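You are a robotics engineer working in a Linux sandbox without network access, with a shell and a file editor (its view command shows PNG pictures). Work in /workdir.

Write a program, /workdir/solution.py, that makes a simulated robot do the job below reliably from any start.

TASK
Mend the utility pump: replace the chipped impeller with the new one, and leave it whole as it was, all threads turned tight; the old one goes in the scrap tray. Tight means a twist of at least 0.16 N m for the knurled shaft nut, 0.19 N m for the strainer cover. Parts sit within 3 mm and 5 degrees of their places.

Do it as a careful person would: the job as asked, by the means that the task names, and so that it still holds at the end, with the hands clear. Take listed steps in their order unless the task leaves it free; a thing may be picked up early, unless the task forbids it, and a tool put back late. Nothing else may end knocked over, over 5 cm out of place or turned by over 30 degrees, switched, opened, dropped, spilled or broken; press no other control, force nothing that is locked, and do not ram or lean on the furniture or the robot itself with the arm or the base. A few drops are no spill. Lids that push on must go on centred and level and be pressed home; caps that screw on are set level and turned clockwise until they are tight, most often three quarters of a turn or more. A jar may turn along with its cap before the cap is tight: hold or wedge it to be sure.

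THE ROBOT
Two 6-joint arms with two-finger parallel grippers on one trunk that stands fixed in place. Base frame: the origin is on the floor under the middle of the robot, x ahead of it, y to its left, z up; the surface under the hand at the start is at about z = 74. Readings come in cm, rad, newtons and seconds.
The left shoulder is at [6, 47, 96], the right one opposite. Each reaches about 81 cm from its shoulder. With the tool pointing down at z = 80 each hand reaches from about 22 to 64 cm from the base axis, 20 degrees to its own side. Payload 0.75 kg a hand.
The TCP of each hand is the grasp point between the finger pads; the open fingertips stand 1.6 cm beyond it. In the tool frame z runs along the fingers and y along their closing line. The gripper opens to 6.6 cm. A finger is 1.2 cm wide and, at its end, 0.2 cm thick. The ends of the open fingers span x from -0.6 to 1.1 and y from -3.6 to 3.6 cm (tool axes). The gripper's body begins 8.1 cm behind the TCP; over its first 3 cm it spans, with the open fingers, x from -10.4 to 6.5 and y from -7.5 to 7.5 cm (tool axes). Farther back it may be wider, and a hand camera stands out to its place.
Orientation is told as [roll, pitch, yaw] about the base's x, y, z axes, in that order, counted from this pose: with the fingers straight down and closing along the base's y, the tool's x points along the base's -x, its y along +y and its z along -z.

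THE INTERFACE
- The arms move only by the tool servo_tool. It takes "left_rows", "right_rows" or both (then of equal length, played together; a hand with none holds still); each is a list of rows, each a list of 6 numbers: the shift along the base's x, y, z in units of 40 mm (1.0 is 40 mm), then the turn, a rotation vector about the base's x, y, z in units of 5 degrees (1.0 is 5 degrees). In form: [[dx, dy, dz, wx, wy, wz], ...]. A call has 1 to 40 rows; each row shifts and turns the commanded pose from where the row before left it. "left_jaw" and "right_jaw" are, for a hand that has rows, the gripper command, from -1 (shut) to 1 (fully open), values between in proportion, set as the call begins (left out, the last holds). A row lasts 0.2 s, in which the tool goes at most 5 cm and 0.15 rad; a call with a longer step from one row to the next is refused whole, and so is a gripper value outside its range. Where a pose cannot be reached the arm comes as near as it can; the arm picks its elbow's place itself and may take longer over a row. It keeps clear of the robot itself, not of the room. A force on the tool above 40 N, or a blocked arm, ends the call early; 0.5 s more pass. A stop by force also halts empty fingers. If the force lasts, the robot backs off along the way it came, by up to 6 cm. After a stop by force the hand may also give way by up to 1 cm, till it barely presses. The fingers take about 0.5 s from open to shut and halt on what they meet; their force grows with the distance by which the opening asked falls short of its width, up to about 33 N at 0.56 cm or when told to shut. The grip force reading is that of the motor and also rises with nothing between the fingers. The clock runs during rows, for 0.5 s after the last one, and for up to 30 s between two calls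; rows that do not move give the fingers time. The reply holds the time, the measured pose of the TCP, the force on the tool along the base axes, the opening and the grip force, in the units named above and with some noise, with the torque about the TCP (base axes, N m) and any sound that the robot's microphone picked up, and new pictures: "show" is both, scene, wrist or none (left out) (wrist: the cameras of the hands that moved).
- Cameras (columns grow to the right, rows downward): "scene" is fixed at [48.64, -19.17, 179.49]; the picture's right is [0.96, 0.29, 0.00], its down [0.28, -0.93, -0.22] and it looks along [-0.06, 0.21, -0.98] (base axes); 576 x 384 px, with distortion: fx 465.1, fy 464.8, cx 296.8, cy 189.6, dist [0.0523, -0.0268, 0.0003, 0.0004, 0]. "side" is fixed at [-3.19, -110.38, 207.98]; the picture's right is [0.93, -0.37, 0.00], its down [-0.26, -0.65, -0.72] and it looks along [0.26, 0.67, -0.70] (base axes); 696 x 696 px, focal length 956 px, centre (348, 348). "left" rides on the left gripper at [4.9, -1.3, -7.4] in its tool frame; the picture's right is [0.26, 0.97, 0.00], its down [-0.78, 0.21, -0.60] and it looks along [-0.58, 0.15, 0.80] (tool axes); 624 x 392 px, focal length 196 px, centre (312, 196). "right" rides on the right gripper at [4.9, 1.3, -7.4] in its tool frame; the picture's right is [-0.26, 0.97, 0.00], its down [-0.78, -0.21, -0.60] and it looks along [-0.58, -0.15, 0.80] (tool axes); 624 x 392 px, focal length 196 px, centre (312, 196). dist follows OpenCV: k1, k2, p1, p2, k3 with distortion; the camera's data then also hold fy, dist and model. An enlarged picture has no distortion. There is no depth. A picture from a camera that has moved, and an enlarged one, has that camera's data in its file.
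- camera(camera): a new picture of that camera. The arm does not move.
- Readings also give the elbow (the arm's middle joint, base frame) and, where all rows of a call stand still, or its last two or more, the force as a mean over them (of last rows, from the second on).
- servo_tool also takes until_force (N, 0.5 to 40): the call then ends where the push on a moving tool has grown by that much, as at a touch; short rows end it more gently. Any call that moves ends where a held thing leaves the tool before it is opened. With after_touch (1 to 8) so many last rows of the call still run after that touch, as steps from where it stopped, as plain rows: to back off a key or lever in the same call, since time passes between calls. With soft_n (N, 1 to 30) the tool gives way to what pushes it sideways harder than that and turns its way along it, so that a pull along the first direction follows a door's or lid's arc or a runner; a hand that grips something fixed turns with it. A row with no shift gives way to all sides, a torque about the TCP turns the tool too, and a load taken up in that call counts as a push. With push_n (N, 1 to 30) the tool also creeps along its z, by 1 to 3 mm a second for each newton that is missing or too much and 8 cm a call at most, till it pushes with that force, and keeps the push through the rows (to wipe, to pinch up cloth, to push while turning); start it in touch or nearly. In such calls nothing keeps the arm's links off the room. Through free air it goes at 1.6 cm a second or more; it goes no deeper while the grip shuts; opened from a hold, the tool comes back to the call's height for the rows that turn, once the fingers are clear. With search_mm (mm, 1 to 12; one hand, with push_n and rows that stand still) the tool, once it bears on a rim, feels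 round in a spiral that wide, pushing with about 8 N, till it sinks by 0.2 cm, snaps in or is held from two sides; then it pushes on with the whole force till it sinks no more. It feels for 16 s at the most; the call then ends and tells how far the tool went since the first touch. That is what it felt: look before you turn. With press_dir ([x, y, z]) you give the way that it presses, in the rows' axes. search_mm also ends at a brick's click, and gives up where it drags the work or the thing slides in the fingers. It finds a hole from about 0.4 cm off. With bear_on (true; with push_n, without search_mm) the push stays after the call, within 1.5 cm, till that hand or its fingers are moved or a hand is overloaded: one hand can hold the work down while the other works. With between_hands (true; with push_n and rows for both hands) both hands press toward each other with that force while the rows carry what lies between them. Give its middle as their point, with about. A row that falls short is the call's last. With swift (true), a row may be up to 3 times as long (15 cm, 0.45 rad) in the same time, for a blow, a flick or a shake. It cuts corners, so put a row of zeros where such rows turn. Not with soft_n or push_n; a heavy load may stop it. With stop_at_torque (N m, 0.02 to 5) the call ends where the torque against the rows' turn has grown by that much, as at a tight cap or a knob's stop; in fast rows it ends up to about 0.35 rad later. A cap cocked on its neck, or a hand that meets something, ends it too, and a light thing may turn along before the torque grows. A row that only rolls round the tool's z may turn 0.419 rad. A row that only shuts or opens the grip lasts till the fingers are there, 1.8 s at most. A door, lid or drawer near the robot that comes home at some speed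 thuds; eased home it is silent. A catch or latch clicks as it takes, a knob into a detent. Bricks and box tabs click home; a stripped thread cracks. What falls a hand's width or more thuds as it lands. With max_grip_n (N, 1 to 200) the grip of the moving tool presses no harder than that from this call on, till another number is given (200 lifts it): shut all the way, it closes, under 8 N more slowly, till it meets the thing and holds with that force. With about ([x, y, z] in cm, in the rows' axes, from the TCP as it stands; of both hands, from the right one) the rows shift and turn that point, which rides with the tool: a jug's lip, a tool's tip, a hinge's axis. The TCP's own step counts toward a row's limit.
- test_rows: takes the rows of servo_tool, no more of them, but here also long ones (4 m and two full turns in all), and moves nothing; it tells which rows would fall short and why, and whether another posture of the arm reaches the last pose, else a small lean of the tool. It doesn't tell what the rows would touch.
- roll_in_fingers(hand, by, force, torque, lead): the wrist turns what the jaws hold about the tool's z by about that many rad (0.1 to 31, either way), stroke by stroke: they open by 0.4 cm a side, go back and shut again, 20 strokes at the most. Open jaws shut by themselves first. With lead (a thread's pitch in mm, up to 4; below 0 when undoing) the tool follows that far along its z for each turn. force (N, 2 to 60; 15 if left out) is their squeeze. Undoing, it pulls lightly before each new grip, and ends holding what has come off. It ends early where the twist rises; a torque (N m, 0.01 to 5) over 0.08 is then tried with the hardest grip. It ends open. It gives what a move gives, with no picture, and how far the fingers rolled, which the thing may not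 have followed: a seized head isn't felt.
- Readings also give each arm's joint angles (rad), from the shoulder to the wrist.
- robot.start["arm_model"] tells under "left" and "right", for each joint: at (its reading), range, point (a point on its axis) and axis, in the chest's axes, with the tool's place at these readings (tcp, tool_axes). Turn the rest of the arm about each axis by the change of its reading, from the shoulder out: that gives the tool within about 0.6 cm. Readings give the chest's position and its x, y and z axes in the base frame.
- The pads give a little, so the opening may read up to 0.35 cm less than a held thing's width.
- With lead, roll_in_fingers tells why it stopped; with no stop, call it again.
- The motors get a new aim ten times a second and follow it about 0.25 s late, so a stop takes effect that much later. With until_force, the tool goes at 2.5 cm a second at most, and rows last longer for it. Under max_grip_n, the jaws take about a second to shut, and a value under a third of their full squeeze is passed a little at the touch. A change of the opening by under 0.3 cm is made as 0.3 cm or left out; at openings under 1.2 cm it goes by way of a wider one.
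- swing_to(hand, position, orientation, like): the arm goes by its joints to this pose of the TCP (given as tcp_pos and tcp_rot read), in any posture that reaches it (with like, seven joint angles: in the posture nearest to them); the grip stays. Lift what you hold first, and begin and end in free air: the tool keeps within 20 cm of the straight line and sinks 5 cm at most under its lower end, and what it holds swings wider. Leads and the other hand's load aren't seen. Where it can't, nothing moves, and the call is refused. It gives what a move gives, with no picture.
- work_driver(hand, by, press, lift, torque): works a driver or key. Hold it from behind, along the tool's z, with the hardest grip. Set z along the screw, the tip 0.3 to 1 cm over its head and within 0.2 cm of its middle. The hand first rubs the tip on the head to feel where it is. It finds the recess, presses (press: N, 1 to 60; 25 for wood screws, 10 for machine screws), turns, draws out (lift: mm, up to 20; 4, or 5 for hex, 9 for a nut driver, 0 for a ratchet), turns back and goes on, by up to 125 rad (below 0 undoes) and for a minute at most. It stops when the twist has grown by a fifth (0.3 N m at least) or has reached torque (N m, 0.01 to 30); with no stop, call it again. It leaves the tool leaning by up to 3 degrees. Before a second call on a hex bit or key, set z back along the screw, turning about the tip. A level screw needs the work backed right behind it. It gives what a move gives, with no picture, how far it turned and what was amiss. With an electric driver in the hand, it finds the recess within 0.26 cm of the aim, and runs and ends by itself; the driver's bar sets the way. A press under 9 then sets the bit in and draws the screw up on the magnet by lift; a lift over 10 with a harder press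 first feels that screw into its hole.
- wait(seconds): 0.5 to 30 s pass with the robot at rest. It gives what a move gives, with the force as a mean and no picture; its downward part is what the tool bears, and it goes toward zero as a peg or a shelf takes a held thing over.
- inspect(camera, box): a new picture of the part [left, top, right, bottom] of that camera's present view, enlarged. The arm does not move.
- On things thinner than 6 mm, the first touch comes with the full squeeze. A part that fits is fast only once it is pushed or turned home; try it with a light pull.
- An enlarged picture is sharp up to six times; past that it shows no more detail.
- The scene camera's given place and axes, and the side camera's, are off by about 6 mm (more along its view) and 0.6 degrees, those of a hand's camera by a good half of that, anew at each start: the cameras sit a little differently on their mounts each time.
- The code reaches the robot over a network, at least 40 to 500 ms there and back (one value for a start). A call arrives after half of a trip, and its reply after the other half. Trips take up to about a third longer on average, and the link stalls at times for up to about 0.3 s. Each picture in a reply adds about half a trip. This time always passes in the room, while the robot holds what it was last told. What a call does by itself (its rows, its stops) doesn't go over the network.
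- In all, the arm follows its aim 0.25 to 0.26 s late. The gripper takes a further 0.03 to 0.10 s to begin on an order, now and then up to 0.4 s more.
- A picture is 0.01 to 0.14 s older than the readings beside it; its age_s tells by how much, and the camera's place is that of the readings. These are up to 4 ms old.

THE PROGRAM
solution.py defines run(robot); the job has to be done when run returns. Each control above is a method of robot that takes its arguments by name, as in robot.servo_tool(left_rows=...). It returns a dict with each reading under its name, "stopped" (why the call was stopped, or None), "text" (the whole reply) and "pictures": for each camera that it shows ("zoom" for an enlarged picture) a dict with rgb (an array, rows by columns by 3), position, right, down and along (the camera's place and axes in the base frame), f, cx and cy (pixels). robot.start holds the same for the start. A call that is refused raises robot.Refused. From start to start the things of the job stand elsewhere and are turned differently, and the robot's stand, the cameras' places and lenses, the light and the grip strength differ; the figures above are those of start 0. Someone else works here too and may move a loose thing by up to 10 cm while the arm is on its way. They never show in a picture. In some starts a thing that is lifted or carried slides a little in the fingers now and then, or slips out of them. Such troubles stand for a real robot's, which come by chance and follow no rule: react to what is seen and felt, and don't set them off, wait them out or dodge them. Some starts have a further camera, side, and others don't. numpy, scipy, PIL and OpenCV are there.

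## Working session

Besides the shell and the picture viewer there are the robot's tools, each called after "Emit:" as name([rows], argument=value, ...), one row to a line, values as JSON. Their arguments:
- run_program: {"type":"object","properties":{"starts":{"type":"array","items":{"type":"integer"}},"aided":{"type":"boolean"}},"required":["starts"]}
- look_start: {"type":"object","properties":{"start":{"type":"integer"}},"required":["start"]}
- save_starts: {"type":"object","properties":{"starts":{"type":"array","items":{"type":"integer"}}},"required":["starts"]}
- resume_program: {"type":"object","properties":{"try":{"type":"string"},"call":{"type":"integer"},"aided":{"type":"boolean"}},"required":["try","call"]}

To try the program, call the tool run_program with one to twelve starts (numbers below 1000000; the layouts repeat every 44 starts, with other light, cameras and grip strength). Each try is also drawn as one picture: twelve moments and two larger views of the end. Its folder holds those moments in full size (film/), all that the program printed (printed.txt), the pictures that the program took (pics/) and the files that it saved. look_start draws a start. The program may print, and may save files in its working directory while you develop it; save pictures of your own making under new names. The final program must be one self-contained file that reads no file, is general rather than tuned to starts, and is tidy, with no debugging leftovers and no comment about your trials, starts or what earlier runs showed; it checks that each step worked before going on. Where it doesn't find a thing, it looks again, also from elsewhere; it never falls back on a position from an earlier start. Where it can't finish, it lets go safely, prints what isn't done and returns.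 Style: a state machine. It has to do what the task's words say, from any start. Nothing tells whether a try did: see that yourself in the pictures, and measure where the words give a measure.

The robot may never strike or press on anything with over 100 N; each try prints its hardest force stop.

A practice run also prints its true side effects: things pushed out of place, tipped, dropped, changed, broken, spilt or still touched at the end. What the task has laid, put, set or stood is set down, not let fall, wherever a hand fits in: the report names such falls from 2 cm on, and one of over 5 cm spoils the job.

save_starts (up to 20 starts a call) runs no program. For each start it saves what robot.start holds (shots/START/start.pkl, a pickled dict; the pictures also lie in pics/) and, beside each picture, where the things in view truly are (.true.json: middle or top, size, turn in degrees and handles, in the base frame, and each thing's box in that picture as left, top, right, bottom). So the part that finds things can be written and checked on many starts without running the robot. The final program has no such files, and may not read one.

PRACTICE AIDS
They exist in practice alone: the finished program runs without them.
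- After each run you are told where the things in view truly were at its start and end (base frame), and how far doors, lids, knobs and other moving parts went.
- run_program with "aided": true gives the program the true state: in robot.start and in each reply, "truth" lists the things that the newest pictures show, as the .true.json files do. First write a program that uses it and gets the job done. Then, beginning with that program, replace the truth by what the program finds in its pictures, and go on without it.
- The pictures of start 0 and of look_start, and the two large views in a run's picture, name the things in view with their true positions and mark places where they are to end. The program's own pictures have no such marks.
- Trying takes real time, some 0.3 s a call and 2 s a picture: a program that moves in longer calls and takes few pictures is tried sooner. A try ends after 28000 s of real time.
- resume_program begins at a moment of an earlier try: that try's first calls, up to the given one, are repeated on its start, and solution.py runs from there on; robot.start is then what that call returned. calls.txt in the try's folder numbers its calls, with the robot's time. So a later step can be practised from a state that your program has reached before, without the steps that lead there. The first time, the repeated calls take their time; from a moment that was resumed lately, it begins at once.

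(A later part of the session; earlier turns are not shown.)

Emit:
run_program(starts=[12,13,1,7], aided=true)

```text
start 12: the program ran to its end; ended at 1340 s after 903 calls; force stops 0; side effects: none; picture: runs/030_start12/film.png
truly, at the start (base frame, cm): new impeller middle [31.0, -12.5, 76.9], turned -90.0 degrees; strainer cover middle [38.5, 0.0, 90.3], turned -90.0 degrees; scrap tray inside top [63.1, -35.4, 74.4], turned -113.0 degrees; utility pump middle [40.0, 0.0, 83.0], turned -90.0 degrees; pump repair board middle [36.5, 0.0, 75.5], turned -90.0 degrees; leaflet middle [66.5, 5.5, 87.3], turned -78.0 degrees
truly, at the end (base frame, cm): new impeller middle [38.3, -0.2, 88.9], turned 28.0 degrees; strainer cover middle [38.3, -0.2, 90.3], turned -140.0 degrees; chipped impeller middle [63.2, -35.1, 75.1], turned -47.0 degrees; scrap tray inside top [62.9, -35.4, 74.4], turned -113.0 degrees; scrap tray middle [62.9, -35.4, 75.3], turned -113.0 degrees
[0 t0 r0] survey
[19 t20 r17] unscrew cover
[43 t64 r59] park cover
[63 t94 r88] unscrew nut
[162 t266 r268] park nut
[178 t290 r295] pull old
[198 t326 r341] pass old on
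[221 t357 r381] fetch old
[245 t382 r403] scrap old
[276 t423 r445] fetch new
[296 t456 r469] slip new on
[321 t487 r511] press new home
[328 t501 r536] fetch nut
fetch nut: the shaft nut isn't where it was.
[340 t513 r544] re-lay nut
[345 t516 r547] fetch nut
[367 t538 r562] start nut
[395 t581 r616] tighten nut
tighten nut: the shaft nut doesn't get tight.
[636 t963 r1069] tighten nut
[797 t1165 r1284] fetch cover
[816 t1189 r1304] start cover
[838 t1232 r1356] tighten cover
[902 t1333 r1449] withdraw
The new impeller is in, nut and cover are tight, and the old impeller lies in the scrap tray.

start 13: the program ran to its end; ended at 810 s after 519 calls; force stops 0; side effects: none; picture: runs/030_start13/film.png
truly, at the start (base frame, cm): new impeller middle [31.0, -7.5, 76.9], turned -90.0 degrees; strainer cover middle [38.5, 5.0, 90.3], turned -90.0 degrees; scrap tray inside top [52.9, -44.0, 74.4], turned -118.0 degrees; utility pump middle [40.0, 5.0, 83.0], turned -90.0 degrees; pump repair board middle [36.5, 5.0, 75.5], turned -90.0 degrees; leaflet middle [65.6, 10.4, 87.3], turned -90.0 degrees
truly, at the end (base frame, cm): new impeller middle [38.4, 5.1, 88.9], turned -31.0 degrees; strainer cover middle [38.4, 5.1, 90.3], turned 7.0 degrees; chipped impeller middle [53.0, -44.1, 75.1], turned 126.0 degrees; scrap tray inside top [52.8, -44.0, 74.4], turned -118.0 degrees; scrap tray middle [52.8, -44.0, 75.3], turned -118.0 degrees
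[0 t0 r0] survey
[20 t19 r18] unscrew cover
[44 t65 r61] park cover
[61 t88 r85] unscrew nut
[132 t221 r242] park nut
[150 t246 r271] pull old
[170 t278 r309] pass old on
[199 t310 r353] fetch old
[224 t341 r379] scrap old
[248 t370 r410] fetch new
[275 t402 r437] slip new on
[316 t449 r497] press new home
[323 t462 r521] fetch nut
[346 t490 r540] start nut
[368 t524 r579] tighten nut
[449 t704 r775] fetch cover
[472 t729 r795] start cover
[493 t768 r844] tighten cover
[517 t805 r879] withdraw
The new impeller is in, nut and cover are tight, and the old impeller lies in the scrap tray.

start 1: the program ran to its end; ended at 870 s after 507 calls; force stops 0; side effects: none; picture: runs/030_start1/film.png
truly, at the start (base frame, cm): new impeller middle [36.0, -2.5, 76.9], turned -90.0 degrees; strainer cover middle [43.5, 10.0, 90.3], turned -90.0 degrees; scrap tray inside top [67.3, -25.1, 74.4], turned -90.0 degrees; utility pump middle [45.0, 10.0, 83.0], turned -90.0 degrees; pump repair board middle [41.5, 10.0, 75.5], turned -90.0 degrees; leaflet middle [65.6, 4.4, 87.3], turned -93.0 degrees
truly, at the end (base frame, cm): new impeller middle [43.4, 10.1, 88.9], turned -31.0 degrees; strainer cover middle [43.4, 10.1, 90.3], turned -5.0 degrees; chipped impeller middle [67.3, -24.9, 75.1], turned 139.0 degrees; scrap tray inside top [67.1, -25.3, 74.4], turned -90.0 degrees; utility pump middle [44.9, 10.1, 83.0], turned -90.0 degrees
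[0 t0 r0] survey
[20 t19 r18] unscrew cover
[42 t67 r62] park cover
[58 t91 r84] unscrew nut
[130 t233 r243] park nut
[148 t260 r273] pull old
[167 t295 r319] pass old on
[192 t327 r358] fetch old
[220 t364 r396] scrap old
[248 t411 r444] fetch new
[275 t444 r469] slip new on
[303 t478 r511] press new home
[312 t498 r549] fetch nut
[338 t526 r568] start nut
[361 t568 r615] tighten nut
[438 t753 r842] fetch cover
[458 t777 r860] start cover
[480 t819 r913] tighten cover
[505 t865 r959] withdraw
The new impeller is in, nut and cover are tight, and the old impeller lies in the scrap tray.

start 7: the program ran to its end; ended at 959 s after 505 calls; force stops 0; side effects: none; picture: runs/030_start7/film.png
truly, at the start (base frame, cm): new impeller middle [36.0, 7.5, 76.9], turned -90.0 degrees; strainer cover middle [43.5, 20.0, 90.3], turned -90.0 degrees; scrap tray inside top [65.9, -15.4, 74.4], turned -68.0 degrees; utility pump middle [45.0, 20.0, 83.0], turned -90.0 degrees; pump repair board middle [41.5, 20.0, 75.5], turned -90.0 degrees; leaflet middle [71.7, 24.2, 87.3], turned -106.0 degrees
truly, at the end (base frame, cm): new impeller middle [43.4, 20.1, 88.9], turned -31.0 degrees; strainer cover middle [43.4, 20.1, 90.3], turned -19.0 degrees; chipped impeller middle [66.0, -14.7, 75.1], turned -152.0 degrees; scrap tray inside top [65.4, -15.1, 74.4], turned -68.0 degrees; utility pump middle [44.9, 20.1, 83.0], turned -90.0 degrees; pump repair board middle [41.5, 20.0, 75.5], turned -90.0 degrees
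[0 t0 r0] survey
[19 t22 r20] unscrew cover
[43 t79 r67] park cover
[61 t108 r96] unscrew nut
[129 t259 r257] park nut
[147 t287 r287] pull old
[165 t321 r325] pass old on
[182 t348 r355] fetch old
[210 t390 r390] scrap old
[240 t437 r438] fetch new
[260 t467 r462] slip new on
[286 t506 r510] press new home
[293 t522 r535] fetch nut
[313 t548 r554] start nut
[347 t608 r616] tighten nut
[433 t828 r838] fetch cover
[455 t859 r860] start cover
[479 t907 r913] tighten cover
[503 t953 r954] withdraw
The new impeller is in, nut and cover are tight, and the old impeller lies in the scrap tray.
```

```bash
cd /workdir && ls runs | tail -8 && wc -l src/*.py dev/dbg.py
```

```text
026_start0
027_start0
028_start0
029_start0
030_start1
030_start12
030_start13
030_start7
   76 src/a_geom.py
  213 src/b_view.py
  242 src/c_shapes.py
  347 src/e_hand.py
  295 src/f_bench.py
  385 src/g_job.py
  110 dev/dbg.py
 1668 total
```

```bash
cd /workdir && cat src/a_geom.py src/b_view.py
```

```text
import itertools
import re
from collections import Counter
from dataclasses import dataclass

import cv2
import numpy as np
from scipy.spatial.transform import Rotation

UP = np.array([0.0, 0.0, 1.0])
DOWN = np.diag([-1.0, 1.0, -1.0])           # tool axes with the fingers straight down
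DEG = np.pi / 180


# ---------------------------------------------------------------- geometry

def turn(vector):
    return Rotation.from_rotvec(vector).as_matrix()


def spin(angle):
    return turn(UP * angle)


def rotvec(R):
    return Rotation.from_matrix(R).as_rotvec()


def unit(v):
    return v / np.linalg.norm(v, axis=-1, keepdims=True)


def size(v):
    return float(np.linalg.norm(v))


def wrap(angle, period=2 * np.pi):
    return (angle + period / 2) % period - period / 2


def swing(a, b):
    """The rotation vector that takes direction a to direction b by the shortest way."""
    axis = np.cross(a, b)
    return axis / max(size(axis), 1e-12) * np.arctan2(size(axis), a @ b)


class Pose:
    """A place p and axes R; a @ b chains poses, pose(points) maps points."""

    def __init__(self, p=(0, 0, 0), R=np.eye(3)):
        self.p, self.R = np.array(p, float), np.array(R, float)

    def __matmul__(self, other):
        return Pose(self(other.p), self.R @ other.R)

    def __call__(self, points):
        return np.asarray(points, float) @ self.R.T + self.p

    def inv(self):
        return Pose(-self.R.T @ self.p, self.R.T)

    def moved(self, shift=(0, 0, 0), rotation=(0, 0, 0), pivot=None):
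        Q = turn(np.array(rotation, float))
        pivot = self.p if pivot is None else pivot
        return Pose(pivot + Q @ (self.p - pivot) + shift, Q @ self.R)

    def raised(self, dz):
        return self.moved(UP * dz)

    @property
    def yaw(self):
        return float(np.arctan2(self.R[1, 0] - self.R[0, 1], self.R[0, 0] + self.R[1, 1]))

    @property
    def tilt(self):
        return float(np.arccos(np.clip(self.R[2, 2], -1, 1)))


# ---------------------------------------------------------------- pictures and edge fitting

class View:
    """A picture, its lens and the pose of its camera (x right, y down, z along)."""

    def __init__(self, picture, pose=None):
        self.rgb = np.asarray(picture["rgb"], np.float32)
        self.height, self.width = self.rgb.shape[:2]
        self.f = np.array([picture["f"], picture.get("fy", picture["f"])])
        self.centre = np.array([picture["cx"], picture["cy"]])
        self.dist = picture.get("dist")
        axes = np.array([picture["right"], picture["down"], picture["along"]]).T
        self.pose = pose or Pose(picture["position"], turn(rotvec(axes)))
        self.clear = np.zeros((self.height, self.width), np.uint8)
        self.clear[3:-3, 3:-3] = 1
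        self.cache = {}

    def distort(self, xy):
        if self.dist is None:
            return xy
        k1, k2, p1, p2, k3 = self.dist
        x, y = xy[..., 0], xy[..., 1]
        r2 = np.minimum(x * x + y * y, 2.0)
        k = 1 + r2 * (k1 + r2 * (k2 + r2 * k3))
        return np.stack([x * k + 2 * p1 * x * y + p2 * (r2 + 2 * x * x),
                         y * k + 2 * p2 * x * y + p1 * (r2 + 2 * y * y)], -1)

    def pixels(self, points):
        q = (np.asarray(points) - self.pose.p) @ self.pose.R
        return self.distort(q[..., :2] / np.maximum(q[..., 2:], 0.05)) * self.f + self.centre

    def on_plane(self, point, z):
        """Where the line of sight through a point meets the level plane at height z."""
        ray = point - self.pose.p
        return self.pose.p + ray * (z - self.pose.p[2]) / ray[2]

    def hide(self, points):
        """Marks what lies behind the hull of these points as out of sight."""
        hull = cv2.convexHull(np.clip(self.pixels(points), -2e4, 2e4).astype(np.int32))
        cv2.fillConvexPoly(self.clear, hull, 0)

    def shows(self, u):
        column, row = np.moveaxis(np.clip(u, 0, [self.width - 1, self.height - 1]).astype(int), -1, 0)
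        return self.clear[row, column] > 0

    def scale(self, point):
        """Pixels to a cm at this point."""
        return self.f[0] / max((point - self.pose.p) @ self.pose.R[:, 2], 1.0)

    def channel(self, name, blur=0.7):
        if (name, blur) not in self.cache:
            rgb = cv2.GaussianBlur(self.rgb, (0, 0), blur)
            r, g, b = np.moveaxis(rgb, 2, 0)
            total = r + g + b
            self.cache[name, blur] = {
                "light": lambda: total / 3,
                "shade": lambda: np.log(total / 3 + 20),
                "colour": lambda: np.log(rgb + 25),
                "warm": lambda: (r - b) / (total + 90),
                "yellow": lambda: ((r + g) / 2 - b) / ((r + g) / 2 + 20),
                "red": lambda: (r - np.maximum(g, b)) / (r + 30),
            }[name]()
        return self.cache[name, blur]

    def sample(self, name, u, blur=0.7):
        channel = self.channel(name, blur)
        at = np.clip(u - 0.5, -1, 1e4).astype(np.float32).reshape(-1, u.shape[-2], 2)
        values = cv2.remap(channel, at, None, cv2.INTER_LINEAR, borderMode=cv2.BORDER_REPLICATE)
        return values.reshape(u.shape[:-1] + channel.shape[2:])

    def top_down(self, name, centre, half, step):
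        """The channel on a level square round centre: values, which of them are in view, their places."""
        s = np.arange(-half, half + step / 2, step)
        grid = np.stack(np.broadcast_arrays(s[:, None], s[None, :], 0.0), -1) + centre
        u = self.pixels(grid)
        blur = max(0.5, round(0.4 * step * self.scale(centre), 1))
        return self.sample(name, u, blur), self.shows(u), grid


class Edges:
    """Points on a thing's edges, in its own frame. Seen from above, the thing lies left of the tangents.

    sign is +1 where the channel is higher on the thing than beside it, -1 where lower, 0 for any change of colour.
    least is the smallest step in the channel that counts; lit leaves out edges that border on something dark.
    """

    def __init__(self, points, tangents, channel="colour", sign=0, least=0.05, lit=False):
        self.points, self.tangents = points, tangents
        self.channel, self.sign, self.least, self.lit = channel, sign, least, lit

    def contrast(self, step):
        return step * self.sign if self.sign else np.linalg.norm(step, axis=-1)


def line(a, b, n):
    a, b = np.array(a, float), np.array(b, float)
    return a + (b - a) * ((np.arange(n) + 0.5) / n)[:, None], np.tile(unit(b - a), (n, 1))


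def arc(radius, z, n, middle=0.0, half=np.pi, centre=(0, 0)):
    a = middle + half * (2 * (np.arange(n) + 0.5) / n - 1)
    outward = np.c_[np.cos(a), np.sin(a), np.zeros(n)]
    return radius * outward + [*centre, z], np.cross(UP, outward)


def joined(parts):
    return tuple(np.concatenate(column) for column in zip(*parts))


def all_round(n, *parts):
    """Edges repeated n times round the z axis."""
    points, tangents = joined(parts)
    return joined([(points @ Q.T, tangents @ Q.T) for Q in turn(np.outer(np.arange(n) * 2 * np.pi / n, UP))])


def project_edges(view, points, tangents):
    """Edge points in the picture, with the picture's outward normals."""
    u = view.pixels(points)
    t = view.pixels(points + 0.01 * tangents) - u
    return u, np.stack([-t[..., 1], t[..., 0]], -1) / (np.linalg.norm(t, axis=-1, keepdims=True) + 1e-9)


def well_lit(view, *places):
    dark = 0.27 * np.percentile(view.channel("light")[::4, ::4], 85)
    return np.min([view.sample("light", u) for u in places], axis=0) > dark


def match_edges(view, edges, pose, reach, grain=1.0):
    """Searches across each edge point for the step in the picture: which were found, where, and the normals."""
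    u, n = project_edges(view, pose(edges.points), edges.tangents @ pose.R.T)
    s = grain * np.arange(-reach - 1.5, reach + 1.51, 0.5)
    side = grain * np.c_[-n[:, 1], n[:, 0]]
    profile = sum(view.sample(edges.channel, u[:, None] + s[:, None] * n[:, None] + o * side[:, None], 0.7 * grain)
                  for o in (-1, 0, 1)) / 3
    step, s = edges.contrast(profile[:, :-4] - profile[:, 4:]), s[2:-2]
    k = (step * (1 - 0.4 * (s / s[-1]) ** 2)).argmax(1)
    rows = np.arange(len(u))
    for _ in range(2):
        k = np.clip(k, 1, len(s) - 2)
        k = k - 1 + np.stack([step[rows, k + i] for i in (-1, 0, 1)]).argmax(0)
    found = (k > 0) & (k < len(s) - 1)
    k = np.clip(k, 1, len(s) - 2)
    a, b, c = (step[rows, k + i] for i in (-1, 0, 1))
    at = u + n * (s[k] + grain * np.clip(0.25 * (a - c) / (a - 2 * b + c - 1e-9), -0.5, 0.5))[:, None]
    found &= (b > edges.least) & view.shows(at)
    if edges.lit:
        found &= well_lit(view, at + 3 * n, at - 3 * n)
    return found, at, n


def best_poses(view, shape, guess, shifts, turns, gap, pivot=None, keep=1):
    """Of all these shifts and turns of a guess, those that best lay the thing's edges on steps gap pixels wide."""
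    turned = [guess.moved(rotation=w, pivot=pivot) for w in turns]
    shifts = np.array(shifts, float)[:, None, None]
    score = 0.0
    for edges in shape(guess.inv()(view.pose.p)):
        points = shifts + np.array([T(edges.points) for T in turned])
        u, n = project_edges(view, points, np.array([edges.tangents @ T.R.T for T in turned]))
        inner, outer = u - gap * n, u + gap * n
        step = edges.contrast(view.sample(edges.channel, inner, gap / 2) - view.sample(edges.channel, outer, gap / 2))
        usable = view.shows(u) & (well_lit(view, inner, outer) if edges.lit else True)
        score = score + (np.tanh(step / (4 * edges.least)) * usable).sum(-1)
    best = np.unravel_index(np.argsort(-score, axis=None)[:keep], score.shape)
    return [turned[j].moved(shifts[i, 0, 0]) for i, j in zip(*best)]


def lattice(half, step, *axes):
    """All sums of multiples of step along the axes, up to half each way."""
    s = step * np.arange(-round(half / step), round(half / step) + 1)
    return np.array(list(itertools.product(s, repeat=len(axes)))) @ np.array(axes, float)


class Fit:
    """A fitted pose, how many of each group's edge points agree with it or are in sight, and its standard errors."""

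    def __init__(self, pose, agree, seen, errors):
        self.pose, self.agree, self.seen, self.errors = pose, np.array(agree), np.array(seen), errors
        self.count = int(self.agree.sum())
        self.share = self.count / max(self.seen.sum(), 1)


def fit_edges(view, shape, pose, sigma, reaches, prior=None, pivot=None, noise=0.5, grain=1.0):
    """Moves a rigid thing until its edges lie on those in the picture.

    shape(eye) gives the edges as seen from that point of the thing's frame. sigma holds how far the
    pose may differ from the prior in x, y, z (cm) and about x, y, z (rad), turning about pivot.
    reaches and noise count in units of grain pixels.
    """
    prior = prior or pose
    pivot = prior.p if pivot is None else pivot
    anchor = prior.inv()(pivot)
    stiffness = np.diag(1 / np.square(sigma))
    for reach in reaches:
        groups = shape(pose.inv()(view.pose.p))
        matches = [match_edges(view, edges, pose, reach, grain) for edges in groups]
        points, at, n = joined([(e.points[f], a[f], m[f]) for e, (f, a, m) in zip(groups, matches)])
        width = grain * max(noise, reach / 4)
        for _ in range(5):
            P, centre = pose(points), pose(anchor)
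            u = view.pixels(P)
            miss = ((at - u) * n).sum(1)
            slope = np.stack([((view.pixels(P + 0.01 * e) - u) * n).sum(1) / 0.01 for e in np.eye(3)], 1)
            A = np.c_[slope, np.cross(P - centre, slope)]
            weight = 1 / (1 + (miss / width) ** 2) ** 2 / (2 * width) ** 2
            off = np.r_[centre - pivot, rotvec(pose.R @ prior.R.T)]
            normal = A.T @ (A * weight[:, None]) + stiffness
            d = np.linalg.solve(normal, A.T @ (weight * miss) - stiffness @ off)
            pose = pose.moved(d[:3], d[3:], centre)
    places = [view.pixels(pose(edges.points)) for edges in groups]
    agree = [np.sum(f & (np.abs(((a - u) * m).sum(1)) < 2 * noise * grain)) for u, (f, a, m) in zip(places, matches)]
    return Fit(pose, agree, [view.shows(u).sum() for u in places], np.sqrt(np.diag(np.linalg.inv(normal))))
```

```bash
cd /workdir && cat src/c_shapes.py
```

```text
# ---------------------------------------------------------------- the things, in cm

TABLE_Z = 74.0
BOARD_Z = 75.4
BOARD_HALF = np.array([11.5, 27.0])
FLANGE = np.array([2.0, 0.0, 11.8])         # the middle of the pump's flange, from the middle of the board's top
FLANGE_RADIUS = 5.49
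HEX_TOP, SHAFT_TOP = 2.05, 3.3              # above the flange
TRAY_FLOOR = 0.4
FINGER_TIP = 1.6


def box_outline(eye, half, bottom, top, n, *looks):
    """The outline of a box: the lower edges of the sides that face the eye, the upper edges of the others."""
    corners = half * np.array([[1, -1], [1, 1], [-1, 1], [-1, -1]])
    groups = []
    for a, b in zip(corners, np.roll(corners, -1, 0)):
        outward = (a + b) / 2
        z = bottom if (eye[:2] - outward) @ outward > 0 else top
        groups.append(Edges(*line([*a, z], [*b, z], n), *looks))
    return groups


def board_shape(eye):
    return box_outline(eye, BOARD_HALF, TABLE_Z - BOARD_Z, 0.0, 50, "warm", 1, 0.012, True)


def tray_shape(eye):
    return box_outline(eye, np.array([6.0, 6.0]), 0.0, 2.6, 20, "red", 1, 0.08)


def pump_shape(eye):
    """The dark flange and its four bright screws."""
    return [Edges(*arc(FLANGE_RADIUS, 0, 96), "shade", -1, 0.12),
            Edges(*all_round(4, arc(0.286, 0.24, 8, centre=(3.352, 3.352))), "shade", 1, 0.1)]


def cover_shape(eye):
    """The ring of slots, where the knob doesn't hide it, and the knob's top."""
    z, a, b, w = 4.35, 2.6, 3.79, 0.12
    points, tangents = all_round(24, line([a + 0.2, -w, z], [b - 0.1, -w, z], 2), line([b, -w, z], [b, w, z], 1),
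                                 line([b - 0.1, w, z], [a + 0.2, w, z], 2), line([a, w, z], [a, -w, z], 1))
    past_knob = points + (eye - points) * (6.2 - z) / (eye[2] - z)
    seen = np.hypot(*past_knob[:, :2].T) > 2.1
    return [Edges(points[seen], tangents[seen], "shade", -1, 0.06), Edges(*arc(2.05, 6.2, 36))]


def nut_shape(eye):
    """The top face, the mouth of the bore and the near side of the foot."""
    return [Edges(*arc(1.085, 1.37, 48)), Edges(*arc(0.513, 1.37, 24)), Edges(*arc(0.432, 1.28, 24)),
            Edges(*arc(1.09, 0.17, 20, np.arctan2(eye[1], eye[0]), 0.8))]


def impeller_shape(eye):
    """The tops of the six vanes, one by one, then the rim, the hub and its hexagonal bore."""
    turns = [spin((12 + 60 * k) * DEG) for k in range(6)]
    vanes = [Edges(*joined([line(Q @ [1.1, y, 1.33], Q @ [2.65, y, 1.33], 7) for y in (-0.784, -0.568)])) for Q in turns]
    return vanes + [Edges(*arc(2.7, 0.33, 60)), Edges(*arc(1.1, 1.48, 30)),
                    Edges(*all_round(6, line([0.28, 0.617, 1.48], [-0.28, 0.617, 1.48], 5)))]


def finger_shape(opening):
    """The outline of both fingertips in the tool's frame, as the hand's camera sees it."""
    def shape(eye):
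        groups = []
        for s in (-1, 1):
            near, far = (np.array([x, 0.04 + s * opening / 2, FINGER_TIP]) for x in (0.82, -0.18))
            outer = near + [0, s * 0.15, 0]
            path = [outer + 1.2 * np.array([0.195, s * 0.46, -1]), outer, near, far, far + [-0.33, s * 0.085, -1]][::s]
            sides = [line(a, b, 16) for a, b in zip(path, path[1:]) if size(a - b) > 0.5]
            groups.append(Edges(*joined(sides), "light", -1, 8))
        return groups
    return shape


def finger_hulls(opening):
    """The corners of a hull round each finger, in the tool's frame."""
    sections = [(FINGER_TIP + 0.05, -0.22, 0.87, 0.02, 0.2), (-4.0, -2.0, 2.1, 0.4, 3.2), (-7.0, -2.8, 2.1, 0.4, 3.8)]
    return [[(x, s * (opening / 2 + y), z) for z, x0, x1, y0, y1 in sections for x in (x0, x1) for y in (y0, y1)]
            for s in (-1, 1)]


@dataclass(eq=False)
class Thread:
    lead: float         # cm a turn
    mouth: float        # height of the part's foot above the flange where the thread begins
    rim: float          # the same where it rests on top instead of entering
    play: float         # how far off the axis it may be and still enter
    twist: float        # N m that count as tight


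@dataclass(eq=False)
class Thing:
    """A loose thing. Its frame lies in the middle of its foot."""
    name: str
    shape: object
    radius: float
    height: float
    period: float       # its looks repeat after this turn; 0 for a round thing
    channel: str        # where it stands out, and at which height
    face: float
    width: float = 0    # the opening that holds it, and the one to come down with
    gape: float = 0
    pinch: float = 0    # the height at which the pads take it, and how far from the tool's axis
    ahead: float = 0
    seat: float = 0     # height of its foot above the flange when it is home
    thread: Thread = None

    def hull(self, pose, margin=0.0):
        return pose(np.concatenate([arc(self.radius + margin, z, 12)[0] for z in (0, min(self.height, self.face + 0.6))]))


COVER = Thing("strainer cover", cover_shape, 4.2, 6.2, 15 * DEG, "shade", 4.35, 4.12, 5.8, 5.3, 0.05, 0.0,
              Thread(0.4, 0.6, 1.0, 0.35, 0.19))
NUT = Thing("shaft nut", nut_shape, 1.13, 1.35, 0, "yellow", 0.95, 2.12, 3.6, 1.0, 0.1, 2.3,
            Thread(0.125, 3.1, SHAFT_TOP, 0.2, 0.16))
OLD = Thing("chipped impeller", impeller_shape, 2.85, 1.3, 60 * DEG, "red", 0.7, 5.48, 6.6, 0.95, 0.3, 1.0)
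NEW = Thing("new impeller", impeller_shape, 2.85, 1.3, 60 * DEG, "yellow", 0.7, 5.48, 6.6, 0.95, 0.3, 1.0)
TRAY = Thing("scrap tray", tray_shape, 6.5, 2.6, 90 * DEG, "red", 1.5)


# ---------------------------------------------------------------- finding things in pictures

def offsets(radius, step):
    """The places of a filter's cells, as complex numbers in cm."""
    s = step * np.arange(-int(radius / step), int(radius / step) + 1)
    return s[:, None] + 1j * s[None, :]


def filtered(values, kernel):
    return cv2.filter2D(values.astype(np.float32), -1, (kernel / np.abs(kernel).sum()).astype(np.float32))


def blob_map(values, shown, radius, step):
    """By how much a disc at each place is higher than nearly all of what lies round it."""
    d = offsets(1.9 * radius + 0.6, step)
    around = [filtered(values * shown, np.abs(d - (1.4 * radius + 0.4) * np.exp(1j * a)) < 0.4 * radius)
              for a in np.arange(8) * np.pi / 4]
    return filtered(values * shown, np.abs(d) < 0.85 * radius) - np.maximum(np.sort(around, axis=0)[-2], 0)


def slot_map(values, shown, step):
    """How well the stripes round each place run like the cover's slots."""
    gx, gy = np.gradient(values, step)
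    stripes = shown * (gx + 1j * gy) ** 2 / (gx * gx + gy * gy + 0.2)
    d = offsets(3.8, step)
    spokes = -np.exp(2j * np.angle(d)) * (np.abs(np.abs(d) - 3.2) < 0.6)
    return (filtered(stripes.real, spokes.real) + filtered(stripes.imag, spokes.imag)) * 2 / np.pi


def likely_places(view, thing, centre, half, keep=3):
    """Where on the level of centre, and within half cm of it, the thing's foot may stand; the likeliest first."""
    step = 0.15 if thing is COVER else max(0.2, thing.radius / 8)
    values, shown, grid = view.top_down(thing.channel, centre + UP * thing.face, half + thing.radius, step)
    score = slot_map(values, shown, step) if thing is COVER else blob_map(values, shown, thing.radius, step)
    score[np.abs(grid - centre)[..., :2].max(-1) > half] = 0
    places = []
    while len(places) < keep and score.max() > 0.04:
        peak = grid[np.unravel_index(score.argmax(), score.shape)]
        score[np.linalg.norm(grid - peak, axis=-1) < 1.5 * thing.radius] = 0
        places.append(peak - UP * thing.face)
    return places


def fit_thing(view, thing, guess, doubt, depth=0.5, tilt=2 * DEG):
    """The thing's best fit within about doubt cm of the guess; a poor one is sought again more finely."""
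    fit = fit_near(view, thing, guess, doubt, depth, tilt)
    if fit.share < 0.62:
        fit = max(fit, fit_near(view, thing, Pose(fit.pose.p, guess.R), doubt / 2, depth, tilt), key=lambda fit: fit.count)
    return fit


def fit_near(view, thing, guess, doubt, depth, tilt):
    middle = guess([0, 0, thing.face])
    scale, ray = view.scale(middle), middle - view.pose.p
    step = max(doubt / 7, 0.7 / scale)
    yaws = np.arange(-0.5, 0.5, 1 / 15) * thing.period if thing.period else [0.0]
    shifts = lattice(doubt, step, *view.pose.R.T[:2])[:, None] + lattice(depth, step * size(ray) / thing.radius, unit(ray))
    starts = best_poses(view, thing.shape, guess, shifts.reshape(-1, 3), [guess.R[:, 2] * yaw for yaw in yaws],
                        max(1.5, 0.7 * step * scale), middle, keep=4)
    fits = [fit_edges(view, thing.shape, start, [doubt, doubt, depth, tilt, tilt, 0.3], [7, 5, 3, 2, 2], start, middle,
                      grain=max(1.0, round(scale / 40, 1))) for start in starts]
    return max(fits, key=lambda fit: fit.count)


def has_colour(view, thing, pose):
    """Tells the two impellers apart."""
    if thing not in (OLD, NEW):
        return True
    u = view.pixels(pose(arc(1.9, 0.4, 40)[0]))
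    red, yellow = (np.median(view.sample(name, u)) for name in ("red", "yellow"))
    return (red < 0.33 * yellow) == (thing is NEW)


def fit_pump(view, guess, doubt):
    scale = view.scale(guess.p)
    step = max(doubt / 8, 0.7 / scale)
    start, = best_poses(view, pump_shape, guess, lattice(doubt, step, *view.pose.R.T[:2]), [np.zeros(3)], max(1.5, step * scale))
    return fit_edges(view, pump_shape, start, [doubt, doubt, 0.4, 0.3 * DEG, 0.3 * DEG, 3 * DEG], [7, 5, 3, 2, 2], guess)


def find_board(view):
    """The board's fit in a picture of the whole bench."""
    values, _, grid = view.top_down("warm", np.array([42.0, 0.0, BOARD_Z]), 70, 1.0)
    maps = {}
    for yaw in np.arange(-45, 46, 5) * DEG:
        d = offsets(36, 1.0) * np.exp(-1j * yaw)
        out = np.maximum(np.abs(d.real) - BOARD_HALF[0], np.abs(d.imag) - BOARD_HALF[1])
        inner, outer = np.abs(out + 2) < 2, np.abs(out - 2) < 2
        maps[yaw] = filtered(values, inner / inner.sum() - outer / outer.sum())[40:-40, 30:-30]
    yaw = max(maps, key=lambda yaw: maps[yaw].max())
    guess = Pose(grid[40:-40, 30:-30][np.unravel_index(maps[yaw].argmax(), maps[yaw].shape)], spin(yaw))
    return fit_edges(view, board_shape, guess, [3, 3, 0.01, 1e-4, 1e-4, 0.1], [10, 6, 4, 3, 3], noise=1.0)


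def fit_board(view, board, pivot, lost):
    """Where the board seems to be in a hand's view; lost means that the hand's error isn't known yet."""
    sigma = [1.5] * 3 + [4 * DEG] * 3 if lost else [0.6] * 3 + [1.2 * DEG] * 3
    guesses = [board]
    if lost:
        turns = lattice(10 * DEG, 2 * DEG, *np.eye(3))
        guesses = best_poses(view, board_shape, board, [np.zeros(3)], turns, 5, view.pose.p, keep=4)
    fits = [fit_edges(view, board_shape, guess, sigma, [12, 8, 5, 3, 2, 2], board, pivot, 0.35) for guess in guesses]
    return max(fits, key=lambda fit: fit.count)


def nominal_mount(side):
    s = 1 if side == "left" else -1
    axes = [[s * 0.257, 0.9665, 0], [-0.775, s * 0.2055, -0.5975], [-0.577, s * 0.153, 0.802]]
    return Pose([4.86, -s * 1.28, -7.4], turn(rotvec(np.array(axes).T)))


def find_mount(picture, side, opening):
    """The pose of a hand's camera in the tool's frame, from where it sees the fingertips; None if it doesn't."""
    mount = nominal_mount(side)
    view, shape = View(picture, mount), finger_shape(opening)
    k = view.f[0] / 200
    guess, = best_poses(view, shape, Pose(), lattice(1.08, 0.12, *mount.R.T), [np.zeros(3)], 1.5 * k)
    fit = fit_edges(view, shape, guess, [0.5] * 3 + [1e-4] * 3, [3 * k, 1.5 * k, k, 2], Pose(), noise=0.7)
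    return fit.pose.inv() @ mount if np.all(fit.agree > 0.6 * fit.seen) else None
```

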